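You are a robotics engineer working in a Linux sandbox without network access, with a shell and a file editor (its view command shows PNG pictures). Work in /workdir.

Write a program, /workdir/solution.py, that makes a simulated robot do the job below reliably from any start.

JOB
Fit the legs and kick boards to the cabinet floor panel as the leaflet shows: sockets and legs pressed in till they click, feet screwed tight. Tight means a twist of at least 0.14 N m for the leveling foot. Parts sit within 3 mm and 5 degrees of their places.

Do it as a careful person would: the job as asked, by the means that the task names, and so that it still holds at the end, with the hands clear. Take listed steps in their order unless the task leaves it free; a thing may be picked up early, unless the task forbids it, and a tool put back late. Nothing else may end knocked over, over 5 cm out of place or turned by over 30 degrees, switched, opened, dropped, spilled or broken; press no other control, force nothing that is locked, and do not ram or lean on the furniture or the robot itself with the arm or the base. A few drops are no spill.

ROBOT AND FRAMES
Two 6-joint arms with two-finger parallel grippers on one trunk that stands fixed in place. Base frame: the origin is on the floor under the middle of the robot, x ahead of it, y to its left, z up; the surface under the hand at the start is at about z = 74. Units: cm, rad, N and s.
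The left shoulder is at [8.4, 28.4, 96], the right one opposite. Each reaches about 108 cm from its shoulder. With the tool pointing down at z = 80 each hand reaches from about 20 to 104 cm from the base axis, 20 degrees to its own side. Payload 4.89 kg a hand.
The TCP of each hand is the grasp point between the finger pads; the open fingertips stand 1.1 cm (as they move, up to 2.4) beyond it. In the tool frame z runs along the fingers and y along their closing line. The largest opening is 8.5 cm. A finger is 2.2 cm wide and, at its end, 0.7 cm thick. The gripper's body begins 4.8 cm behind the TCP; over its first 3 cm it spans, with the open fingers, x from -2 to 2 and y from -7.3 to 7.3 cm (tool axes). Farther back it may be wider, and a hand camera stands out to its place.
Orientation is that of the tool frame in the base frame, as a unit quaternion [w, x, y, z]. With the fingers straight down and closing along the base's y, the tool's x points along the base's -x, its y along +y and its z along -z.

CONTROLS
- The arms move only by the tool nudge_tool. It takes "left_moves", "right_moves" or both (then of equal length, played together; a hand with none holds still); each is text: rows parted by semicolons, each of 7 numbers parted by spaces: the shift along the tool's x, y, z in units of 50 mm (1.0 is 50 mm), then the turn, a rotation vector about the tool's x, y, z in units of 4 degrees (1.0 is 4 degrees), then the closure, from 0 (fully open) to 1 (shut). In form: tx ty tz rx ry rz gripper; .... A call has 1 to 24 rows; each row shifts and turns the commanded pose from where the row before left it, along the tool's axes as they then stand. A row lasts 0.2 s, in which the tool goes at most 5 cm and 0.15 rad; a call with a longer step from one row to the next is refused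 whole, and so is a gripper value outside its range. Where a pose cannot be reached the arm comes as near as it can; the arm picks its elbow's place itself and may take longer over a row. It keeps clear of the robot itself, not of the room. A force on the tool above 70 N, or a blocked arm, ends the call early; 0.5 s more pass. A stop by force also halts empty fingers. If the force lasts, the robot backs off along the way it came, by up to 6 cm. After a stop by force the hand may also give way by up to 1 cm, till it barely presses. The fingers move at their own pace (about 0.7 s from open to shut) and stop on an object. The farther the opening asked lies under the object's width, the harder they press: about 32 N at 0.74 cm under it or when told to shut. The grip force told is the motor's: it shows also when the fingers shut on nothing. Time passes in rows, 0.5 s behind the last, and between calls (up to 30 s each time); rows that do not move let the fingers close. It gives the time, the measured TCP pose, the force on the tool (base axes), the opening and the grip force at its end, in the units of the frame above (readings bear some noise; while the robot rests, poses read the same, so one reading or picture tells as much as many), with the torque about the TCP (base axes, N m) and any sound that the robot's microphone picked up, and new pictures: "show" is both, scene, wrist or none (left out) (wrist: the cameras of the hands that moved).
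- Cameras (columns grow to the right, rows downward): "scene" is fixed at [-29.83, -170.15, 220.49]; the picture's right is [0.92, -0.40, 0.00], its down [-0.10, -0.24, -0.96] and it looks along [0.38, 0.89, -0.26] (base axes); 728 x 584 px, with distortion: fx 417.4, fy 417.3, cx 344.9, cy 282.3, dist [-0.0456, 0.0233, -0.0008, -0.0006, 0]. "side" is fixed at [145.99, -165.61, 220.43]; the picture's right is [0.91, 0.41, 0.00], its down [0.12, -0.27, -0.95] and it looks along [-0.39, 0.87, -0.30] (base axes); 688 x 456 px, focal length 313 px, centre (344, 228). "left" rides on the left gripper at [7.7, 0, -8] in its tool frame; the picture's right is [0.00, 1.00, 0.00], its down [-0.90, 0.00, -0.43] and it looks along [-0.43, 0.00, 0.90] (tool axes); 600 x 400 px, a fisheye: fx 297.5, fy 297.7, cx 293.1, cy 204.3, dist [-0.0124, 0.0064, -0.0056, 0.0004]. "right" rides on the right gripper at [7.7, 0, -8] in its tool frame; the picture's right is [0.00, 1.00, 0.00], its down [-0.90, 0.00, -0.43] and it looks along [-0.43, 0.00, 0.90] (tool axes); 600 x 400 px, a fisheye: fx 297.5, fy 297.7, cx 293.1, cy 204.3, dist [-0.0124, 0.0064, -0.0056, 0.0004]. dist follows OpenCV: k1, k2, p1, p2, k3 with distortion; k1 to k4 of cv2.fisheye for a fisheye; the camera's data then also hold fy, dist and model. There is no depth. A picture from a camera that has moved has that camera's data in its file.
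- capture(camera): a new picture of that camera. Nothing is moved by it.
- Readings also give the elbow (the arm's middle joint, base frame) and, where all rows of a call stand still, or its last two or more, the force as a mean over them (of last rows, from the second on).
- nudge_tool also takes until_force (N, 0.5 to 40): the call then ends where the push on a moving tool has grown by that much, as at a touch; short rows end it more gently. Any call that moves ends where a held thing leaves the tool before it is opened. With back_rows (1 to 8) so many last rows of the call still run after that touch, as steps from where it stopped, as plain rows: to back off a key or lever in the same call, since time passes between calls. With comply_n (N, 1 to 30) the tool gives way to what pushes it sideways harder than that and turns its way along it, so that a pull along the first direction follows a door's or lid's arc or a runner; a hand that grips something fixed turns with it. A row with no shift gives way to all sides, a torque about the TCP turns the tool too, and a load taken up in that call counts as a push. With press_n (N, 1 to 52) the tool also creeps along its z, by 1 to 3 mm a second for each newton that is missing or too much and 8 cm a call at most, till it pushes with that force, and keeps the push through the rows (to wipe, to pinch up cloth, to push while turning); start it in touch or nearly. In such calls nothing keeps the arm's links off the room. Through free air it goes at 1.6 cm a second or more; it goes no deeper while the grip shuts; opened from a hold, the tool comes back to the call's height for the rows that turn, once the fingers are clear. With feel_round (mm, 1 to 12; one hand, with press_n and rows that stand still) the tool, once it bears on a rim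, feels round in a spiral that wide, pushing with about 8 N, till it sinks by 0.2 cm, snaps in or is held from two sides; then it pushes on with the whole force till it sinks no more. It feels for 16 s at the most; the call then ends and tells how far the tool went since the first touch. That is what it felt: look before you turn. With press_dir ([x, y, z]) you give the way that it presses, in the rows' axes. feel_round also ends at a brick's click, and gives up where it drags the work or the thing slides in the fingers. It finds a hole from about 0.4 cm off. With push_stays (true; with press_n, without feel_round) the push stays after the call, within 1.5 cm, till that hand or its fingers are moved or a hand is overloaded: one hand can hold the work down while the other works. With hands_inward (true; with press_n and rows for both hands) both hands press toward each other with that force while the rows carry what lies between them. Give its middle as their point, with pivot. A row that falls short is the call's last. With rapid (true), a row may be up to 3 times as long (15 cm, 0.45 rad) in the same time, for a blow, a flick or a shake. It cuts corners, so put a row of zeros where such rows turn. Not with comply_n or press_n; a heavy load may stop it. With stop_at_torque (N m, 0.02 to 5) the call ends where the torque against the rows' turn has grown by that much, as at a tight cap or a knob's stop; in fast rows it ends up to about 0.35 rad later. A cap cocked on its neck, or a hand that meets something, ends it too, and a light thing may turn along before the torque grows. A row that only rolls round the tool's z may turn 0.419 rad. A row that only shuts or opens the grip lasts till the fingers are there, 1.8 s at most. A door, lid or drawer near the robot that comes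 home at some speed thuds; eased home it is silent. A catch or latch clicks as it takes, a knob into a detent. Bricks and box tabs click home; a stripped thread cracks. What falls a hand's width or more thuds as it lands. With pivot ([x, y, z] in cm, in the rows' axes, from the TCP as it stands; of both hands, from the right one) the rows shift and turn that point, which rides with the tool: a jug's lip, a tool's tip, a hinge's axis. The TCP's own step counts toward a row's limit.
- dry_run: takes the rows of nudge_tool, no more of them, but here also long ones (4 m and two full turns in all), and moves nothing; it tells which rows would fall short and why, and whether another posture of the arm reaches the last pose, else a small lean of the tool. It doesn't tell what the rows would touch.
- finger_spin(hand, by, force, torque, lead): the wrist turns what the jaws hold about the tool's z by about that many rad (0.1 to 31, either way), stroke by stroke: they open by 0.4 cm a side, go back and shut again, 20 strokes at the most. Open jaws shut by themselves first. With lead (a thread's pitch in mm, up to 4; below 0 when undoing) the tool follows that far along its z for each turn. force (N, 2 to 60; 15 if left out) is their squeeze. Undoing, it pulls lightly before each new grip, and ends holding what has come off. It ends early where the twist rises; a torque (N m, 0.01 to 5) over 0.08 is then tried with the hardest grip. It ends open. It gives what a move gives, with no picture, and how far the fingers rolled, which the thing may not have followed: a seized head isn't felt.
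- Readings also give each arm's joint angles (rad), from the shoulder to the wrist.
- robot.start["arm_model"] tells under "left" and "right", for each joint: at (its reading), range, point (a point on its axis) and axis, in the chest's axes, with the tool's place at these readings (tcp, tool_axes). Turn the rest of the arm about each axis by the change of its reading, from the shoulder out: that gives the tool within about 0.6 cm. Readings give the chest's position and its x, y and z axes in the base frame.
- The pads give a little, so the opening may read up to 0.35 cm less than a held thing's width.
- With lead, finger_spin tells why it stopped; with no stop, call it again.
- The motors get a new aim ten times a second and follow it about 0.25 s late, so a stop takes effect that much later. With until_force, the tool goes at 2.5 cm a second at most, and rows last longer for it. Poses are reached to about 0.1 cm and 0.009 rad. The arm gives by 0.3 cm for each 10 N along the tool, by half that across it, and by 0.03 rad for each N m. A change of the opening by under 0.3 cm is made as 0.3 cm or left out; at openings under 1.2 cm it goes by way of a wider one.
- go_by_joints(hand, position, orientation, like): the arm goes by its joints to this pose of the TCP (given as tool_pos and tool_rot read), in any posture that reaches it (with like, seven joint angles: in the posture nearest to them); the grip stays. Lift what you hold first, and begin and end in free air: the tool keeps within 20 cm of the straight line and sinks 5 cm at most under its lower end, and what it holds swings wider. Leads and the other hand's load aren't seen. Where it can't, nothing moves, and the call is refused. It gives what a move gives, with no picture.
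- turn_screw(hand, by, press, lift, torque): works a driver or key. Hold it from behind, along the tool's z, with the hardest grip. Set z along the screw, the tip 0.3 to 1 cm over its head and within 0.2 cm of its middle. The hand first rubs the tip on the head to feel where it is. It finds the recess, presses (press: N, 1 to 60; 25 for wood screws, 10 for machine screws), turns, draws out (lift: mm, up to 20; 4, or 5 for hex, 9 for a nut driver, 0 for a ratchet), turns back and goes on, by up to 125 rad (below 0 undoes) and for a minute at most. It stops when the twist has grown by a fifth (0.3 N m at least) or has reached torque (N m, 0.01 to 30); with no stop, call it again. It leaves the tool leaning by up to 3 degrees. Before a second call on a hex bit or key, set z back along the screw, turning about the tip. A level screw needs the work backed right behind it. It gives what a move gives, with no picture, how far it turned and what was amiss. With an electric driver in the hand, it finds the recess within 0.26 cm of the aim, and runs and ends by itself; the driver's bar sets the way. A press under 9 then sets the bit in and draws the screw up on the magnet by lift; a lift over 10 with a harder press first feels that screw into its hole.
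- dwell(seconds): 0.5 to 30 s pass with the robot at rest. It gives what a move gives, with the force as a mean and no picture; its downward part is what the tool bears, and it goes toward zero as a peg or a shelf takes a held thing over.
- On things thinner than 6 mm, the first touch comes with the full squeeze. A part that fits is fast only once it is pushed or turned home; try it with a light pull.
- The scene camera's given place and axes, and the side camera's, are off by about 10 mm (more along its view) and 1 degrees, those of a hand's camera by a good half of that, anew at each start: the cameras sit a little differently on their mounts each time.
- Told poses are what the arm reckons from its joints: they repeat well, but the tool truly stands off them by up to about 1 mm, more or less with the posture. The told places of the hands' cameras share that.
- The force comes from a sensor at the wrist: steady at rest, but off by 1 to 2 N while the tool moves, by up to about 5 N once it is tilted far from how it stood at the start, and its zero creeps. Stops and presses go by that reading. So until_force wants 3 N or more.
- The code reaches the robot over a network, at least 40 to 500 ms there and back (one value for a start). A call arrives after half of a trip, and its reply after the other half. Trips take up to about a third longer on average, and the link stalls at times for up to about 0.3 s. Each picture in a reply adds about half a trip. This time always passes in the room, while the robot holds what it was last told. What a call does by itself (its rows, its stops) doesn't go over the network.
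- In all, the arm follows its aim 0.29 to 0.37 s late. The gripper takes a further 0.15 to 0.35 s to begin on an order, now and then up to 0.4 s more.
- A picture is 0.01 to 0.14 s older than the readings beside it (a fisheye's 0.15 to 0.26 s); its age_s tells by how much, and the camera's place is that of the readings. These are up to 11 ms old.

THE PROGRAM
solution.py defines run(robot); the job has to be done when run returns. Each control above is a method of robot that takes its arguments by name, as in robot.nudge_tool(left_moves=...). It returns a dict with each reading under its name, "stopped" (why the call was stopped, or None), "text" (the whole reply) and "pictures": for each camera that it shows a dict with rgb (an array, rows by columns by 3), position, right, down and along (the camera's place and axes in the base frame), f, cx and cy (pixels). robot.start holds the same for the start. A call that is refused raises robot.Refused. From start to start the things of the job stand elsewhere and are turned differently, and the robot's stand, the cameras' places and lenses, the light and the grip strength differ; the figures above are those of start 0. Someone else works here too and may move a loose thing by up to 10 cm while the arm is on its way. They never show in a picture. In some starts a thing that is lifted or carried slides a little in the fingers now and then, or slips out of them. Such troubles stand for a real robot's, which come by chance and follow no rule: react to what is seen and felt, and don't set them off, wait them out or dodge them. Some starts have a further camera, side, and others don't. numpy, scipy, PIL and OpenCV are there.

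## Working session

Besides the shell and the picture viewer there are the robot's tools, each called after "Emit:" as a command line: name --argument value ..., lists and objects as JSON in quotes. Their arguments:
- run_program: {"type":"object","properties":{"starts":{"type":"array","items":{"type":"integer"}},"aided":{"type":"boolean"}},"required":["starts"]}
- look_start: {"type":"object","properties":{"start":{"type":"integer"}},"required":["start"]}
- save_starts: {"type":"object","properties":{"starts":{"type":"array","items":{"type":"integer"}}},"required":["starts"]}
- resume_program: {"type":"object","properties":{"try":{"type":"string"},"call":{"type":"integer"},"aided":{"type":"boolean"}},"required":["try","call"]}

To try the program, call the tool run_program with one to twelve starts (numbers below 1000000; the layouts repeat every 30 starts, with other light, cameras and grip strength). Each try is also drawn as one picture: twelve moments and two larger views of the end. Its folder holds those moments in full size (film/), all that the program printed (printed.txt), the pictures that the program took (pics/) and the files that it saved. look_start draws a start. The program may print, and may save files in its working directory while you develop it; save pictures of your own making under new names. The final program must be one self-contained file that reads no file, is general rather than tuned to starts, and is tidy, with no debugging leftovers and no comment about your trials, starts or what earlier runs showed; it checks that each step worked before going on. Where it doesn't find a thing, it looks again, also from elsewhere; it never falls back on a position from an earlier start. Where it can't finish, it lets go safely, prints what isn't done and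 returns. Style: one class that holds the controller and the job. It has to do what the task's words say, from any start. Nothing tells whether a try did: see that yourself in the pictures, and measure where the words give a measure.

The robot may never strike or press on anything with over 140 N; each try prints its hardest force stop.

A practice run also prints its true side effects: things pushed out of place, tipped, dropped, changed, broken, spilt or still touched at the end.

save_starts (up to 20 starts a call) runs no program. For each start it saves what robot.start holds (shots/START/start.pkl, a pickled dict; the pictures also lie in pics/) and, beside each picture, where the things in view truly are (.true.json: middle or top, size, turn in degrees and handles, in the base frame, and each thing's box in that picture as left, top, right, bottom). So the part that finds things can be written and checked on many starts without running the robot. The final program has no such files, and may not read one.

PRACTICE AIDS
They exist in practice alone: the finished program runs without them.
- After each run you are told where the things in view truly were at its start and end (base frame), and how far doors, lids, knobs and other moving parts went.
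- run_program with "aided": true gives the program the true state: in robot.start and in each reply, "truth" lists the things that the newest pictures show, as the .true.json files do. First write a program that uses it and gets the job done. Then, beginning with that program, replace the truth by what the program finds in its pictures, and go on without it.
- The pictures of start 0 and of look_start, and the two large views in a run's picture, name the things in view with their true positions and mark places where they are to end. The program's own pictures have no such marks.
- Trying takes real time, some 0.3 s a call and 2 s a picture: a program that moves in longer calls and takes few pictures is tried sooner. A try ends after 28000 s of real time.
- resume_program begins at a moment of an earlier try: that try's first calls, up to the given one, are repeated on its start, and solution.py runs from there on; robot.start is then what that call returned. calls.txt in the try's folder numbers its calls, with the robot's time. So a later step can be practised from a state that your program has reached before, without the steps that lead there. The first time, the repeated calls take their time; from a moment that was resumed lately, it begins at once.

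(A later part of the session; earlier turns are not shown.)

```bash
cd /workdir && cat dev/job/f_plan.py
```

```text
# --------------------------------------------------------------------------------- grasps

CAMERA, CAMERA_AIM = np.array([7.7, 0, -8]), unit(np.array([-0.22, 0, 0.975]))
LEANS = [sign * float(angle) for angle in (10, 20, 30, 40, 50, 60, 70, 90, 110, 135) for sign in (1, -1)] + [0.0]
ARM_RADIUS, STAND_OFF, LIFT = 6.5, 7.0, 4.0
NO_LOAD = np.zeros((0, 4))


def ball_room(solids, centres, radii):
    """The least distance (up to 3 cm) of each row of balls from the solids."""
    room = np.full(centres.shape[:-1], 3.0)
    radii = np.broadcast_to(radii, room.shape)
    low, high = (bound(centres.reshape(-1, 3), 0) for bound in (np.min, np.max))
    for solid in solids:
        middle, extent = solid.pose[:3, 3], np.abs(solid.pose[:3, :3]) @ solid.half + 3
        if (np.abs(np.clip(middle, low, high) - middle) < extent + ARM_RADIUS).all():
            near = np.logical_and.reduce([np.abs(centres[..., i] - middle[i]) < radii + extent[i] for i in range(3)])
            room[near] = np.minimum(room[near], clearance([solid], centres[near]) - radii[near])
    return room.min(-1)


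def make_grips(shape, contacts, depths, makeshift=((), (), ())):
    """Tool poses in a shape's axes that grip it, at all leans about the closing line.

    A contact is a pose between the pads (y along the closing line), the width there, and the
    cost of fitting the part from that grip. A depth is how far the fingertips reach past it.
    The makeshift contacts, depths and leans only get a part out of a tight place, or turn it over.
    """
    holds = [(*contact, depth, 0.8 * (max(depths) - depth), tilt)
             for contact, depth, tilt in product(contacts, depths, LEANS)]
    holds += [(*contact, np.inf, depth, 10 - 6 * depth, sign * tilt)
              for contact, depth, tilt, sign in product(*makeshift, (1.0, -1.0))]
    grips = []
    for contact, width, unhandy, depth, shallow, tilt in holds:
        pose = contact @ turn(Y, tilt) @ DOWN @ shift(0, 0, depth - fingertip(width))
        balls = hand_balls(width + 0.5)
        centres = place(pose @ shift(0, 0, -np.array([0, 1.5, 3])), balls[:, :3])
        if ball_room(shape.solids, centres, balls[:, 3] + 0.5 * (balls[:, 3] > 1)).min() > 0.1:
            camera_aside = np.hypot(*(place(pose, CAMERA[None])[0] - contact[:3, 3])[:2])
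            grips.append((pose, width, shallow, unhandy + 3 * np.exp(-(camera_aside / 4) ** 2)))
    return Record(**dict(zip(("poses", "widths", "shallow", "unhandy"), map(np.array, zip(*grips)))))


def both_ways(contacts):
    return [(pose @ turn(Z, flip), *rest) for pose, *rest in contacts for flip in (0.0, 180.0)]


def board_grips(board):
    middle = board.rings[:, 0].mean()
    edge = [(shift(middle, 0, 2.2) @ turn(Z, flip) @ shift(-aside, 0, 0), 1.2, unhandy)
            for flip in (0.0, 180.0) for aside, unhandy in ((2, 0), (0, 0.5))]
    rings = both_ways([(frame(ring + 0.45 * Z) @ turn(Z, 90.0), 4.1, np.inf) for ring in board.rings])
    off_centre = both_ways([(shift(middle + aside, 0, 2.2), 1.2) for aside in (-4.5, 4.5)])
    return make_grips(board, edge + rings, (1.2,), (off_centre, (1.2, 0.2), (5, 25, 45)))


ACROSS, FROM_BELOW = (70, 90, 110), (90, 110, 125, 140, 155)
SOCKET.grips = make_grips(SOCKET, [(shift(0, 0, 1.1), 4.1, 0)], (0.6, 0.9, 1.2),
                          ([(shift(0, 0, -0.55), 5.4)], (0.8, 0.4), FROM_BELOW))
FOOT.grips = make_grips(FOOT, [(shift(0, 0, 1.1), 4.82, 0)], (0.3, 0.6, 0.9),
                        ([(shift(0, 0, -1.2), 1.6)], (0.6, 0.3), FROM_BELOW))
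LEG.grips = make_grips(
    LEG, [(shift(0, 0, 2.4), 3.16, 0), (shift(0, 0, 0.5), 3.16, 0.3)], (0.7, 1.1, 1.8),
    ([(shift(0, 0, z) @ turn(Z, roll), 3.16) for z in (0, -3.3, 3.3) for roll in (0.0, 7.5)],
     (0.7, 0.3, -0.1, -0.4), ACROSS))
FRONT_BOARD.grips, SIDE_BOARD.grips = board_grips(FRONT_BOARD), board_grips(SIDE_BOARD)
CONNECTOR.grips = make_grips(
    CONNECTOR, both_ways(
        [(shift(0, 0.6, 2.6), 3.1, 0), (shift(0.8, 0.6, 2.6), 3.1, 1),
         (shift(0.6, 0, 2.6) @ turn(Z, 90.0), 3.1, 0), (shift(0.6, 0.8, 2.6) @ turn(Z, 90.0), 3.1, 1),
         (shift(0.6, 0.6, 2.6) @ turn(Z, 45.0), 4.38, 4)]), (0.5, 1.0),
    (both_ways([(shift(0.6, 0.6, z) @ turn(Z, roll + askew), max(width, 3.55) if askew else width)
                for z, askew in ((0, 0), (3.3, 0), (1.5, 14), (1.5, -14))
                for roll, width in ((0.0, 3.1), (90.0, 3.1), (45.0, 4.3))]), (0.7, 0.0), ACROSS))


def load_balls(held):
    """Small balls, in the tool's axes, on the edges of what the hand holds."""
    points = place(held.pose, held.shape.points[thinned(held.shape.points, 1.2)])
    return np.c_[points, np.full(len(points), 0.2)]


def nearest_twin(shape, goal, pose):
    """The pose that is the same as the goal for this shape, and takes the least turning."""
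    if shape.round:
        axis = np.cross(pose[:3, 2], goal[:3, 2])
        angle = np.degrees(np.arctan2(np.linalg.norm(axis), pose[:3, 2] @ goal[:3, 2]))
        return frame(goal[:3, 3], (turn(unit(axis), angle) @ pose)[:3, :3])
    return min(goal @ shape.twins, key=lambda twin: apart(twin, pose)[1])


# ------------------------------------------------------------------------------- planning

GIVE = np.array([0.015, 0.015, 0.03])
VIEW_TURNS = (turn(turn(Z, np.arange(0, 360, 15.0))[:, None, :3, 1], np.arange(0, 55, 9.0))[:, :, None]
              @ LEG.twins @ DOWN).reshape(-1, 4, 4)


def pressing(tool, force):
    """The pose to command so that the springy arm bears straight down with this force at tool."""
    return moved(tool, tool[..., :3, :3] @ (GIVE * tool[2, :3]) * -force)


def leeway(hand, tools, gap, scene, load=NO_LOAD):
    """For each tool pose: the room to the ground, the room to other things, and the joints' slack."""
    arm, balls = solve_arm(hand, tools), np.r_[hand_balls(gap), load]
    centres = np.concatenate([place(tools, balls[:, :3]), arm.balls], -2)
    radii = np.r_[balls[:, 3] + 0.4 * (balls[:, 3] > 1), np.full(arm.balls.shape[-2], ARM_RADIUS)]
    return np.stack([ball_room(scene.ground, centres, radii), ball_room(scene.things, centres, radii),
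                     arm.slack], -1)


def posture_costs(hand, tools):
    """A cost for leaning the tool; infinite where it is out of reach."""
    tilt = lean(-tools[..., :3, 2])
    return np.where((solve_arm(hand, tools).slack > 0.05) & (tilt < 72), (tilt / 32) ** 2, np.inf)


def handling_costs(hand, tools, width, opening, rise, scene):
    """A cost for taking or leaving a thing at each tool pose, where it rises or sinks so far."""
    costs = posture_costs(hand, tools)
    good = np.isfinite(costs)
    if good.any():
        empty = tools[good, None] @ shift(0, 0, -np.array([0, 1.5, 3.5, STAND_OFF]))
        laden = raised(tools[good, None], np.array([0, 1.5, rise / 2, rise]))
        ground_room, room, slack = np.minimum(leeway(hand, empty, opening, scene).min(1),
                                              leeway(hand, laden, width, scene).min(1)).T
        narrow = 6 * np.maximum(0.9 - room, 0) ** 2 + 25 * np.maximum(0.3 - slack, 0) ** 2
        costs[good] += np.where((ground_room > 0.08) & (room > 0.15) & (slack > 0.05), narrow, np.inf)
    for snag in scene.snags:
        costs += 4 * (np.linalg.norm((tools - snag) * (4, 4, 4, 1), axis=(1, 2)) < 3)
    return costs


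def roll_costs(hand, before, after):
    """A small cost for the wrist's roll between each pair of tool poses."""
    rolls = [solve_arm(hand, tools).angles[:, 3] for tools in (before, after)]
    return 0.08 * np.abs(rolls[0][:, None] - rolls[1])


def least_costs(hand, shape, poses):
    """For each pose of a shape and each of its grips, the least cost of the arm's posture."""
    tools = shape.twins[:, None] @ shape.grips.poses
    return np.reshape([posture_costs(hand, pose @ tools).min(0) for pose in poses], (-1, tools.shape[1]))


def plan_transfer(hand, now, thing, target, scene, margin, limit):
    """The cheapest grip, with the tool poses for taking a thing and leaving it at one of the
    target's poses; None if all cost more than the limit."""
    shape, grips, best = thing.shape, thing.shape.grips, None
    grip_costs = grips.shallow + (grips.unhandy if target.final else 0)
    bounds = (grip_costs + least_costs(hand, shape, thing.pose[None])[0]
              + (least_costs(hand, shape, target.poses) + target.costs[:, None]).min(0, initial=np.inf))
    goals = (target.poses[:, None] @ shape.twins).reshape(-1, 4, 4)
    for index in np.argsort(bounds):
        if bounds[index] > limit - 0.2:
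            break
        picks, puts = thing.pose @ shape.twins @ grips.poses[index], goals @ grips.poses[index]
        sizes = grips.widths[index], grips.widths[index] + margin
        pick_costs = handling_costs(hand, picks, *sizes, LIFT, scene) + roll_costs(hand, now[None], picks)[0]
        if pick_costs.min() + grip_costs[index] < limit:
            put_costs = handling_costs(hand, puts, *sizes, target.rise, scene)
            if shape is FOOT and target.final:
                put_costs += 12 / max(np.isfinite(put_costs).sum(), 0.5)
            costs = (grip_costs[index] + pick_costs[:, None] + roll_costs(hand, picks, puts)
                     + put_costs + np.repeat(target.costs, len(shape.twins)))
            pick, put = np.unravel_index(costs.argmin(), costs.shape)
            if costs[pick, put] < limit:
                limit = costs[pick, put]
                best = Record(hand=hand, thing=thing, cost=limit, pick=picks[pick], final=target.final,
                              goal=puts[put] @ inverse(picks[pick]) @ thing.pose, width=sizes[0], opening=sizes[1])
    return best


def resting_places(shape, fixtures, scene):
    """Poses in which a shape can be put down on the panel or the rack, clear of other things."""
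    spots = {"panel": list(product((0, 5), (0, -4, 4))), "rack": list(product((0, -9, 9), (4, 9)))}
    poses = []
    for fixture, rest in product(fixtures, shape.rests[:shape.steady]):
        half = fixture.shape.solids[0].half
        yaws = np.zeros(1) if shape.round and rest[2, 2] > 0.99 else np.arange(0, 360, 45.0)
        for x, y in spots.get(fixture.shape.name, ()):
            placed = shift(x, y, half[2]) @ turn(Z, yaws) @ rest
            points = place(placed, shape.body[:120])
            supported = ((np.abs(points[..., :2]) < half[:2]).all(-1) | (points[..., 2] > half[2] + 2)).all(-1)
            free = ball_room(scene.things, place(fixture.pose, points), 0) > 1.2
            poses += list(fixture.pose @ placed[supported & free])
    return np.array(poses).reshape(-1, 4, 4)


def plan_drag(hand, thing, scene, fixtures):
    """A pose with the shut fingertips on a thing, and a level shift that brings it into the open; or None."""
    solids, middle = scene.ground + scene.things, thing.pose[:3, 3]
    column = middle + np.mgrid[-1:1.1:0.5, -1:1.1:0.5, -2:5:0.1].reshape(3, -1).T
    top = column[clearance(solids_of([thing]), column) < 0.05, 2].max()
    tools = shift(*middle[:2], top) @ VIEW_TURNS[::5] @ shift(0, 0, -fingertip(0))
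    costs = handling_costs(hand, tools, 0, 0, LIFT, scene)
    tools = tools[np.argsort(costs)[:min(60, np.isfinite(costs).sum())]]
    compass = turn(Z, heading(thing.pose[:3, 2]) + np.arange(0, 360, 7.5))[:, :3, 0]
    offsets = np.concatenate([length * compass for length in (3, 5, 8, 12, 16, 21)])
    ends = middle + offsets
    floor = ground(fixtures, middle[None])[0]
    spots = (ends * (1, 1, 0) + (floor + 0.7) * Z)[:, None]
    hemmed_in = hidden(solids, spots + np.r_[4.5 * compass, 9 * compass + 6 * Z], spots).mean(-1)
    rolling = np.abs(np.cross(offsets, thing.pose[:3, 2])[:, 2]) * (thing.shape is LEG)
    costs = (10 * hemmed_in + 0.06 * np.linalg.norm(offsets, axis=1) + 0.5 * rolling
             + 0.2 * np.maximum(np.abs(ends[:, 0] - 76) - 12, 0))
    points = place(thing.pose, thing.shape.points[:150])
    least = min(clearance(solids, points).min(), 0) - 0.2
    for index in np.argsort(costs) if len(tools) else ():
        way = offsets[index] * np.linspace(0, 1, 12)[1:, None, None]
        if (ends[index, 0] > 58 and ground(fixtures, ends[index, None])[0] == floor
                and clearance(solids, points + way).min() > least):
            free = (leeway(hand, moved(tools, way), 0, scene) > [0.1, 0.2, 0.05]).all((0, 2))
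            if free.any():
                return tools[free.argmax()], offsets[index]
    return None


def sweep(hand, start, end):
    """Poses along a straight line, with the wrist's angles changing evenly."""
    angles = solve_arm(hand, np.array([start, end])).angles

    def poses(count):
        share = np.linspace(0, 1, count + 1)[:, None]
        return frame(start[:3, 3] + share * (end - start)[:3, 3],
                     wrist_rotation(hand, angles[0] + share * (angles[1] - angles[0])))

    probe = poses(8)
    length, degrees = 8 * np.max([apart(*pair) for pair in zip(probe, probe[1:])], 0)
    return poses(int(np.ceil(max(length / 4, degrees / 7.6, 1))))[1:]


def plan_route(hand, start, end, gap, scene, load):
    """Three stretches (up, across, down) that lead from start to end clear of everything, or None.

    On the way across there is room for a load to slide down in the fingers.
    """
    wanted, sag = np.array([1.0, 1.3, 0.0]), 2.5 if len(load) else 0
    at_ends = np.minimum(leeway(hand, np.array([start, end]), gap, scene, load) - [0.15, 0.15, 0.02], wanted)
    axis = PAN_AXIS[:2] * [1, SIDE[hand]]
    for rise, radius in sorted(product((0, 2.5, 5, 8, 12, 17, 24), (120, 92, 84, 76, 66)),
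                               key=lambda pair: pair[0] + max(100 - pair[1], 0) / 2):
        corners = []
        for pose in (start, end):
            out = pose[:2, 3] - axis
            height = max(pose[2, 3], min(start[2, 3], end[2, 3]) + rise)
            corners.append(frame([*(axis + out * min(1, radius / np.linalg.norm(out))), height], pose[:3, :3]))
        up, across, down = between(start, corners[0], 2), sweep(hand, *corners), between(corners[1], end, 2)
        demands = ((up, at_ends[0]), (across, np.r_[wanted[:2], at_ends[:, 2].min()]), (down, at_ends[1]),
                   (raised(across, -sag), np.array([0.5, 0.5, -np.inf])))
        if all((leeway(hand, poses, gap, scene, load) >= least).all() for poses, least in demands):
            return up, across, down
    return None


def plan_view(hand, target, distance, azimuth, slant, lowest, gap, scene, load):
    """The tool pose, no lower than lowest, that best shows a point from about that direction."""
    wish = turn(Z, float(azimuth))
    back = -VIEW_TURNS[:, :3, :3] @ CAMERA_AIM
    tools = moved(VIEW_TURNS, target + distance * back - VIEW_TURNS[:, :3, :3] @ CAMERA)
    tools = moved(tools, back * (np.maximum(lowest - tools[:, 2, 3], 0) / back[:, 2])[:, None])
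    off = np.degrees(np.arccos(np.clip(back @ (wish @ turn(Y, float(slant)))[:3, 2], -1, 1)))
    costs = ((off / 10) ** 2 + 3 * (1 - tools[:, :3, 0] @ wish[:3, 0]) + posture_costs(hand, tools) / 2
             + 20 * hidden(scene.things, target + 3 * back, target + distance * back))
    for batch in np.array_split(np.argsort(costs)[:np.isfinite(costs).sum()], 30):
        if len(batch):
            free = (leeway(hand, tools[batch], gap, scene, load) > [2, 2, 0.12]).all(-1)
            if free.any():
                return tools[batch][free][0]
    return None
```

```bash
cd /workdir && sed -n 1,440p dev/job/g_job.py
```

```text
# ------------------------------------------------------------------------------------ job

# Zones that the hands keep out of, from the panel's middle: other furniture stands beside the table.
KEEP_OUT = [box((-17, 70), (52, 110), (TABLE, 90)), box((15, 70), (58, 110), (90, 170)),
            box((-17, 70), (80, 110), (90, 170))]
NOT_YET_SEEN = [box((-30, 70), (-80, 80), (TABLE, 88)), box((20, 70), (-35, 35), (TABLE, 115))]
TABLE_TOP = box((52, 150), (-90, 90), (TABLE - 9, TABLE))
PARKED = {hand: frame((50, 45 * side, 108)) @ DOWN for hand, side in SIDE.items()}
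OTHER_HAND = {"left": "right", "right": "left"}

# Where to look, from the panel's middle (ahead, to the hand's side), and from where (yaw, slant).
PANEL_VIEWS = ((0, 4, 75, 28), (0, 0, 0, 8), (0, 12, -85, 33))
SUPPLY_VIEWS = ((-15, 22, -35, 8), (12, 24, 0, 13), (0, 42, 0, 13), (3, 42, 80, 28), (-15, 34, 50, 12))
SUPPLIES = {"right": (RACK, (SIDE_BOARD, FRONT_BOARD), (LEG, CONNECTOR)), "left": (TRAY, (SOCKET, FOOT))}

# Offsets along and across the camera's view that are tried in turn when a part lands on a rim.
OFFSETS = [(0, 0)] * 2 + [(sign * along, sign * across) for along, across in (
    (0.1, 0), (0, 0.08), (0.1, 0.08), (0.1, -0.08), (0.2, 0), (0, 0.17), (0.2, 0.1), (0.2, -0.1), (0.3, 0))
    for sign in (-1, 1)]
# The foot's thread in cm a turn; the twists in N m that count as tight, and as the end of the thread.
PITCH, TIGHT, HARD_STOP = 0.4, 0.23, 0.45
MOST_TROUBLES, MOST_TRIES = 25, 7


def make_steps():
    """The leaflet's steps. Each place has its pose on the panel, the height above it at which the
    part begins to enter, the force to try that with, and the height at which the hand lets go."""
    def spot(shape, pose, entry, probe, release=0.0):
        return Record(shape=shape, pose=pose, entry=entry, probe=probe, release=release,
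                      part=None, done=False, tries=0)

    return [[spot(SOCKET, shift(x, y, 1.6), 1.2, 12) for x, y, _ in HOLES],
            [spot(LEG, shift(x, y, 5.6), 2.0, 5) for x, y, _ in HOLES],
            [spot(FRONT_BOARD, shift(-12.3, 1.335, 5.0) @ turn(Z, -90.0), 5.97, 3)],
            [spot(SIDE_BOARD, shift(1.36, -13.3, 5.0), 4.06, 3)],
            [spot(CONNECTOR, shift(-12.3, -13.3, 5.0), 8.16, 4, 4.0)],
            [spot(FOOT, shift(x, y, 9.9), 1.82, 5) for x, y, _ in HOLES]]


def supplier(shape):
    """The hand on whose side parts of this shape are laid out."""
    return "left" if shape is SOCKET or shape is FOOT else "right"


class Assembler:
    """Drives one hand at a time, with the other parked. A step that fails raises RuntimeError."""

    def __init__(self, robot):
        self.robot, self.readings, self.clicked, self.pops = robot, robot.start, False, 0
        self.hand, self.held, self.opening = "left", None, 8.5
        self.aim = self.tool()
        self.cameras = {hand: Record(correction=np.eye(4), wood=np.array([220.0, 193, 137])) for hand in SIDE}
        self.room, self.surveyed = shift(82, -8, 0), False
        self.fixed, self.loose, self.snags = {}, [], []
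        self.steps = make_steps()
        self.spots = sum(self.steps, [])

    # What is known of the room

    @property
    def panel(self):
        return self.fixed["panel"]

    def fixtures(self):
        return [thing for thing in self.fixed.values() if thing.shape is not LEAFLET]

    def fitted(self, but=None):
        return [Record(shape=spot.shape, pose=self.panel.pose @ spot.part)
                for spot in self.spots if spot.part is not None and spot is not but]

    def solids(self, but=None):
        """The solids of all known things but one, for telling what hides what."""
        things = [*self.fixed.values(), *self.loose, *self.fitted(but)]
        return [solid for solid in solids_of([thing for thing in things if thing is not but])
                if solid.half.min() > 0.02]

    def scene(self, hand, but=None):
        """What a hand has to keep clear of: the ground, all other things, and grips that failed."""
        side = -SIDE[hand]
        things = [box((30, 58), sorted((37 * side, 66 * side)), (104, 150))]
        things += posed(KEEP_OUT + ([] if self.surveyed else NOT_YET_SEEN), self.room)
        solids = self.solids(but)
        flat = [solid.half[:2].min() > 10 and solid.pose[2, 2] > 0.9 for solid in solids]
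        return Record(ground=[TABLE_TOP] + [solid for solid, low in zip(solids, flat) if low],
                      things=things + [solid for solid, low in zip(solids, flat) if not low], snags=self.snags)

    def needed(self, shape):
        return sum(spot.shape is shape and spot.part is None for spot in self.spots)

    def missing(self, shape):
        """How many parts of a shape are still needed and not known."""
        return max(0, self.needed(shape) - sum(thing.shape is shape for thing in self.loose))

    def remember(self, shape, pose, score=1.0, inspected=False):
        """Adds a loose part. A leg's bore is the sum of the evidence for where its bore points."""
        self.loose.append(Record(shape=shape, pose=pose, score=score, inspected=inspected, doubted=False,
                                 bore=np.zeros(3)))
        return self.loose[-1]

    def update(self, thing, pose, views):
        """Notes the pose in which the views show a loose part, a leg with its bore end first."""
        if thing.shape is LEG:
            thing.bore += bore_evidence(pose, views, self.solids(thing)) * pose[:3, 2]
            pose = pose if thing.bore @ pose[:3, 2] >= 0 else unspun(LEG, pose @ DOWN)
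        thing.pose = pose

    def forget(self, thing):
        self.loose = [other for other in self.loose if other is not thing]

    # Moving the hand

    def reading(self, name):
        return np.array(self.readings[f"{self.hand}_{name}"])

    def tool(self):
        return frame(self.reading("tool_pos"), Rotation.from_quat(np.roll(self.reading("tool_rot"), -1)).as_matrix())

    def bulk(self, but=None):
        """The opening, the scene and the load with which the hand moves now."""
        gap = self.held.width if self.held else self.opening
        return gap, self.scene(self.hand, but), load_balls(self.held) if self.held else NO_LOAD

    def listen(self):
        """Notes the last call's sounds: a push fit snaps as it goes home, and pops as it comes out."""
        heard = " ".join(re.findall("^heard.*", self.readings["text"], re.MULTILINE))
        for sound in re.findall("snap|pop", heard):
            self.clicked = sound == "snap"
            self.pops = max(0, self.pops + (-1 if self.clicked else 1))

    def follow(self, poses, settle=2, **stops):
        """Leads the commanded pose through poses, one a row. Tells whether nothing stopped it."""
        poses = [self.aim, *poses, *[poses[-1]] * settle]
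        closure = 1 if self.held else np.clip(1 - self.opening / 8.5, 0, 1)
        steps = [difference(np.eye(4), inverse(before) @ after) for before, after in zip(poses, poses[1:])]
        rows = [" ".join(f"{number:.5f}" for number in (*step[:3] / 5, *np.degrees(step[3:]) / 4, closure))
                for step in steps]
        stopped = None
        while rows and not stopped:
            self.readings = self.robot.nudge_tool(**{f"{self.hand}_moves": ";".join(rows[:24])}, **stops)
            rows, stopped = rows[24:], self.readings["stopped"]
            self.listen()
        self.aim = self.tool() if stopped else poses[-1]
        if self.held and self.reading("finger_gap") < self.held.width - 0.7:
            name, self.held = self.held.shape.name, None
            raise RuntimeError(f"the {name} is not in the fingers")
        return not stopped

    def glide(self, pose, step=2.0, **stops):
        """A straight move that begins without load on the tool."""
        self.aim = self.tool()
        return self.follow(between(self.aim, pose, step), **stops)

    def feel(self, pose, step=0.5, force=5.0):
        """A straight move that ends at a touch. Tells how far short of the pose it ended."""
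        self.glide(pose, step, until_force=force)
        return apart(self.tool(), pose)[0]

    def sink(self, depth, force, step=0.1):
        """Lowers the tool by about depth, or till it bears down with the force."""
        return self.glide(pressing(raised(self.tool(), -depth), force), step, until_force=force)

    def set_opening(self, opening):
        self.held, self.opening = None, min(opening, 8.5)
        self.follow([self.aim], 0)

    def travel(self, pose, opening=None):
        """Goes to a pose by a clear route, feeling its way down among the parts."""
        self.aim = self.tool()
        gap, scene, load = self.bulk()
        opening = self.opening if opening is None or self.held else opening
        stretches = plan_route(self.hand, self.aim, pose, gap if self.held else max(gap, opening), scene, load)
        if stretches is None:
            raise RuntimeError("there is no clear route")
        up, across, down = stretches
        high = (down[:, 2, 3] > 88) | (len(down) == 1)
        arrived = len(up) == 1 and apart(self.aim, up[0])[0] < 0.1 or self.follow(up, 0)
        self.opening = opening
        arrived = arrived and self.follow([*across, across[-1], *down[high]])
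        if arrived and not high.all():
            arrived = self.feel(pose) < 0.5
        if not arrived or apart(self.tool(), pose)[0] > 1:
            raise RuntimeError("the hand was stopped on its way")

    def park(self):
        if apart(self.tool(), PARKED[self.hand])[0] > 1:
            self.travel(PARKED[self.hand])

    def use(self, hand):
        if hand != self.hand:
            self.park()
            self.hand = hand
            self.aim, self.opening = self.tool(), float(self.reading("finger_gap"))

    # Looking

    def view(self, picture, tool, gap):
        camera = self.cameras[self.hand]
        return make_view(picture, tool, gap, camera.correction, camera.wood)

    def look(self):
        picture = self.robot.capture(camera=self.hand)["pictures"][self.hand]
        return self.view(picture, self.tool(), float(self.reading("finger_gap")))

    def look_at(self, target, distance, azimuth, slant, lowest=94):
        """A list with a view of the target from about that direction; empty if there is none."""
        gap, scene, load = self.bulk()
        pose = plan_view(self.hand, np.array(target), distance, azimuth, slant, lowest,
                         gap if self.held else 8.5, scene, load)
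        if pose is None:
            return []
        self.travel(pose, 8.5)
        return [self.look()]

    def look_round(self, table, twist=0):
        side, views = SIDE[self.hand], []
        for entry in table:
            ahead, aside, yaw, slant = entry
            middle = self.panel.pose if entry in PANEL_VIEWS else self.room
            target = (*middle[:2, 3] + (ahead, side * aside), TABLE + 1)
            views += self.look_at(target, 31, 180 - side * (yaw + twist), slant + abs(twist) / 4)
        return views

    def find_panel(self):
        """Finds the panel roughly. The camera is not calibrated yet, so each view is taken by itself."""
        self.use("right")
        for target, azimuth in (((80, -8), 180), ((80, 12), 220), ((76, -28), 150), ((88, -5), 240)):
            for view in self.look_at((*target, TABLE), 42, azimuth, 18):
                self.cameras[self.hand].wood = likely_wood(view, shift(*target, TABLE + 2))
                views = [self.view(*view.shot)]
                found = search(PANEL, views, ((62, -35), (102, 25)))
                if found and outline_fit(PANEL, found[0].pose, views) > 0.5:
                    found[0].pose = max(found[0].pose @ turn(Z, np.array([0.0, 180.0])),
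                                        key=lambda pose: agreement(PANEL, pose, views))
                    self.fixed["panel"], self.room = found[0], shift(*found[0].pose[:2, 3], 0)
                    return
        raise RuntimeError("the floor panel is not found")

    def calibrate_camera(self):
        """Finds how the hand's camera sits on its mount; gives the views that this took."""
        camera, views = self.cameras[self.hand], []
        for twist in (0, 30, -30):
            views += self.look_round(PANEL_VIEWS, twist)
            fit = calibrate(views, self.panel.pose) or (twist and calibrate(views[-3:], self.panel.pose))
            if fit:
                camera.correction, self.panel.pose = fit
                camera.wood = np.median(colours([self.view(*view.shot) for view in views],
                                                place(self.panel.pose, PANEL.paints[0][1])), 0)
                return [self.view(*view.shot) for view in views]
        raise RuntimeError(f"the {self.hand} camera does not find the panel's holes")

    def supply_area(self, hand, wide=False):
        """The low and high corner of the hand's side of the table; if wide, with the panel's place."""
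        corners = self.room[:2, 3] + np.array([(-32, -22 if wide else 8), (32, 62 + 6 * wide)]) * (1, SIDE[hand])
        return corners.min(0), corners.max(0)

    def find_fixed(self, shape, views, area):
        """Finds a holder or the leaflet. One that is known keeps its place unless another fits much better."""
        found, least = search(shape, views, area, wanted=3), 0.27
        if shape.name in self.fixed:
            least = max(least, 1.3 * agreement(shape, self.fixed[shape.name].pose, views))
        if found and found[0].score > least:
            self.fixed[shape.name] = found[0]
        if shape.name not in self.fixed:
            raise RuntimeError(f"the {shape.name} is not found")

    def find_parts(self, shapes, views, area, spare=0):
        """Adds to the loose parts the best finds for the missing ones of these shapes, and so many spare."""
        counts = {shape.name: self.missing(shape) and self.missing(shape) + spare for shape in shapes}
        found, known = [], self.loose + self.fitted()
        for shape in shapes:
            if counts[shape.name]:
                others = self.solids() + solids_of(distinct(found, counts, 0.52, known))
                found += search(shape, views, area, self.fixtures(), others, counts[shape.name])
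        for thing in distinct(found, counts, 0.3, known):
            self.update(self.remember(thing.shape, thing.pose, thing.score), thing.pose, views)

    def inspect(self, thing):
        """Looks closely at a loose part from two sides or more. Tells whether it is there; if not, forgets it."""
        shape, others, views = thing.shape, self.solids(thing), []
        lying = 25 < lean(thing.pose[:3, 2]) < 155 and shape.size < 6
        azimuths = heading(thing.pose[:3, 2]) + np.array([0, 180]) if lying else np.array([120, 240])
        thing.inspected = False
        for twist, slant in ((0, 38), (70, 38), (10, 58)):
            middle = thing.pose[:3, 3]
            for azimuth in azimuths + twist:
                views += self.look_at(middle, 14 + shape.size, azimuth, slant, 88)
            found = search(shape, views, (middle[:2] - 3.5, middle[:2] + 3.5), self.fixtures(), others)
            kept = rated(shape, settle(shape, thing.pose, views, self.fixtures(), others), views, others)
            best = max([kept, *found], key=lambda fit: fit.score)
            if best.score > 0.45 or outline_fit(shape, best.pose, views, others) > 0.65:
                self.update(thing, best.pose, views)
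                thing.score, thing.inspected = best.score, True
                if shape is not LEG or np.linalg.norm(thing.bore) > 0.4:
                    break
        if not thing.inspected:
            self.forget(thing)
        return thing.inspected

    def survey(self, views, twist, wide=False):
        """Finds the holder on the hand's side, and those of its parts that are not seen where they were."""
        holder, *groups = SUPPLIES[self.hand]
        views = views + self.look_round(SUPPLY_VIEWS, twist)
        area, middle = self.supply_area(self.hand), self.room[:2, 3]
        self.find_fixed(holder, views, (area[0] + 11 - 8 * wide, area[1] - 11 + 8 * wide))
        if "leaflet" not in self.fixed:
            self.find_fixed(LEAFLET, views, (middle + (18, -25), middle + (45, 25)))
            self.fixed["leaflet"].pose = slid_sideways(self.fixed["leaflet"], views)
        self.loose = [thing for thing in self.loose if supplier(thing.shape) != self.hand
                      or agreement(thing.shape, thing.pose, views, self.solids(thing)) > max(0.3, 0.8 * thing.score)]
        for group in groups:
            self.find_parts(group, views, self.supply_area(self.hand, wide))

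    def confirm_parts(self, things=()):
        """Inspects these parts, or else those that were not seen clearly. Finds beyond need are dropped."""
        for thing in things or [thing for thing in self.loose if thing.score < 0.5]:
            sure = sum(other.shape is thing.shape and (other.inspected or other.score >= 0.5) and other is not thing
                       for other in self.loose)
            if sure >= self.needed(thing.shape):
                self.forget(thing)
            elif not thing.inspected:
                self.use("left" if thing.pose[1, 3] > self.panel.pose[1, 3] else "right")
                self.inspect(thing)

    def find_missing(self, twist):
        """Looks from more directions, at last also across the table, while parts are missing."""
        self.confirm_parts()
        for more, across in ((50, False), (-50, False), (0, True)):
            for side, (_, *groups) in SUPPLIES.items():
                if any(self.missing(shape) for shape in sum(groups, ())):
                    self.use(OTHER_HAND[side] if across else side)
                    views = self.look_round(PANEL_VIEWS + SUPPLY_VIEWS, twist + more)
                    for group in groups:
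                        self.find_parts(group, views, self.supply_area(self.hand, wide=True), spare=2)
                    self.confirm_parts()

    def find_things(self, twist):
        self.find_panel()
        for hand in ("right", "left"):
            self.use(hand)
            self.survey(self.calibrate_camera(), twist)
        self.surveyed = True
        self.find_missing(twist)

    def look_again(self, shape, twist):
        """Surveys the panel and a shape's side of the table, where things are not as they were."""
        self.use(supplier(shape))
        views = self.look_round(PANEL_VIEWS, twist)
        self.sight_panel(views, wide=True)
        self.survey(views, twist, wide=True)
        self.find_missing(twist)

    def assembly(self):
        """The panel with what is fitted to it, as one shape."""
        parts = [(PANEL, np.eye(4))] + [(spot.shape, spot.part) for spot in self.spots if spot.done]
        whole = Record(**vars(PANEL))
        whole.solids = [solid for shape, pose in parts for solid in posed(shape.solids, pose)]
        order = np.random.default_rng(0).permutation(sum(len(shape.points) for shape, _ in parts))
        whole.points = np.concatenate([place(pose, shape.points) for shape, pose in parts])[order]
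        whole.along, whole.normal = (np.concatenate([getattr(shape, name) @ pose[:3, :3].T for shape, pose in parts])[order]
                                     for name in ("along", "normal"))
        return whole

    def held_solids(self):
        return posed(self.held.shape.solids, self.tool() @ self.held.pose) if self.held else []

    def sight_panel(self, views, wide=False):
        """Brings the panel's pose up to date; tells whether it was seen."""
        whole, others = self.assembly(), solids_of(self.loose) + self.held_solids()
        starts = [self.panel.pose]
        if wide:
            middle = self.panel.pose[:2, 3]
            starts += [thing.pose for thing in search(PANEL, views, (middle - 12, middle + 12))[:2]
                       if apart(thing.pose, self.panel.pose)[1] < 60]
        poses = [hunt(whole, start, views, [0.3, 0.3, 0.1, 0.15, 0.15, 1.2], others) for start in starts]
        score, pose = max(((outline_fit(whole, pose, views, others), pose) for pose in poses), key=lambda fit: fit[0])
        if score > 0.45:
            self.panel.pose = pose
        return score > 0.45

    def relocate_panel(self):
        """Looks for the panel from several sides, in case it was moved."""
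        if not any(self.sight_panel(self.look_round(PANEL_VIEWS, twist), wide=True) for twist in (0, 35, -35)):
            raise RuntimeError("the floor panel is not found again")

    def sight_held(self, view):
        """Measures how the part lies in the fingers; tells whether that is about as it was thought."""
        held, tool = self.held, self.tool()
        pads, length = shift(0, 0, fingertip(held.width) - 0.8), X if held.shape.size > 6 else Z

        def fit(slide, tilt, doubt, swing=0.0, along=0.0):
            start = tool @ pads @ turn(Y, swing) @ inverse(pads) @ held.pose @ frame(along * length)
            pose = hunt(held.shape, start, [view], [slide, 0.08, slide, 1.0, tilt, 0.6], axes=tool[:3, :3])
            return Record(pose=pose, score=outline_fit(held.shape, pose, [view]) - doubt)

        fits = [fit(0.12, 1.2, 0), fit(0.3, 4, 0.02), fit(0.8, 12, 0.05)]
        if max(each.score for each in fits) < 0.56:
            slides = np.arange(1.5, held.shape.size - 1, 1.5)
            fits += [fit(0.6, 12, 0.08, along=along) for along in (*slides, *-slides)]
        if max(each.score for each in fits) < 0.42:
            fits += [fit(0.8, 12, 0.1, swing) for swing in np.arange(30.0, 360, 30)]
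        best = max(fits, key=lambda fit: fit.score)
        distance, degrees = apart(best.pose, tool @ held.pose)
        if best.score > 0.35:
            held.pose = inverse(tool) @ best.pose
        return best.score > 0.35 and distance < 3.5 and degrees < 30

    def sight_part(self, spot, views):
        """Measures how a part stands at its place; tells whether it is there."""
        shape, others = spot.shape, self.solids(spot)
        goal = self.panel.pose @ spot.pose
        poses = [refine(shape, raised(goal, height), views, [0.15, 0.15, 0.4, 1.5, 1.5, 1], others)
                 for height in np.arange(0, spot.entry, 0.6)]
        score, pose = max(((agreement(shape, pose, views, others), pose) for pose in poses), key=lambda fit: fit[0])
        spot.part = inverse(self.panel.pose) @ pose if score > 0.4 else None
        return score > 0.4

    # Taking and leaving parts

    def best_plan(self, things, target, limit=25.0):
        best = None
        for margin in (2.0, 1.0):
            for hand, thing in product((self.hand, OTHER_HAND[self.hand]), things):
                extra = (hand != self.hand) * 0.6 + (2 - margin)
                now = self.tool() if hand == self.hand else PARKED[hand]
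                plan = plan_transfer(hand, now, thing, target, self.scene(hand, thing), margin, limit - extra)
                if plan:
                    best, limit = plan, plan.cost + extra
            if limit < 5:
                break
        return best

    def stopovers(self, spot):
        """Where a part can be set down on its way to the spot, with the costs of going on from there."""
        shape, goal = spot.shape, self.panel.pose @ spot.pose
        poses = resting_places(shape, self.fixtures(), self.scene(self.hand))
        onward = np.min([(least_costs(hand, shape, poses) + least_costs(hand, shape, goal[None])
                          + shape.grips.unhandy).min(1) for hand in SIDE], 0)
        return Record(poses=poses, costs=np.minimum(onward, 12) + 4, final=False, rise=LIFT)
```

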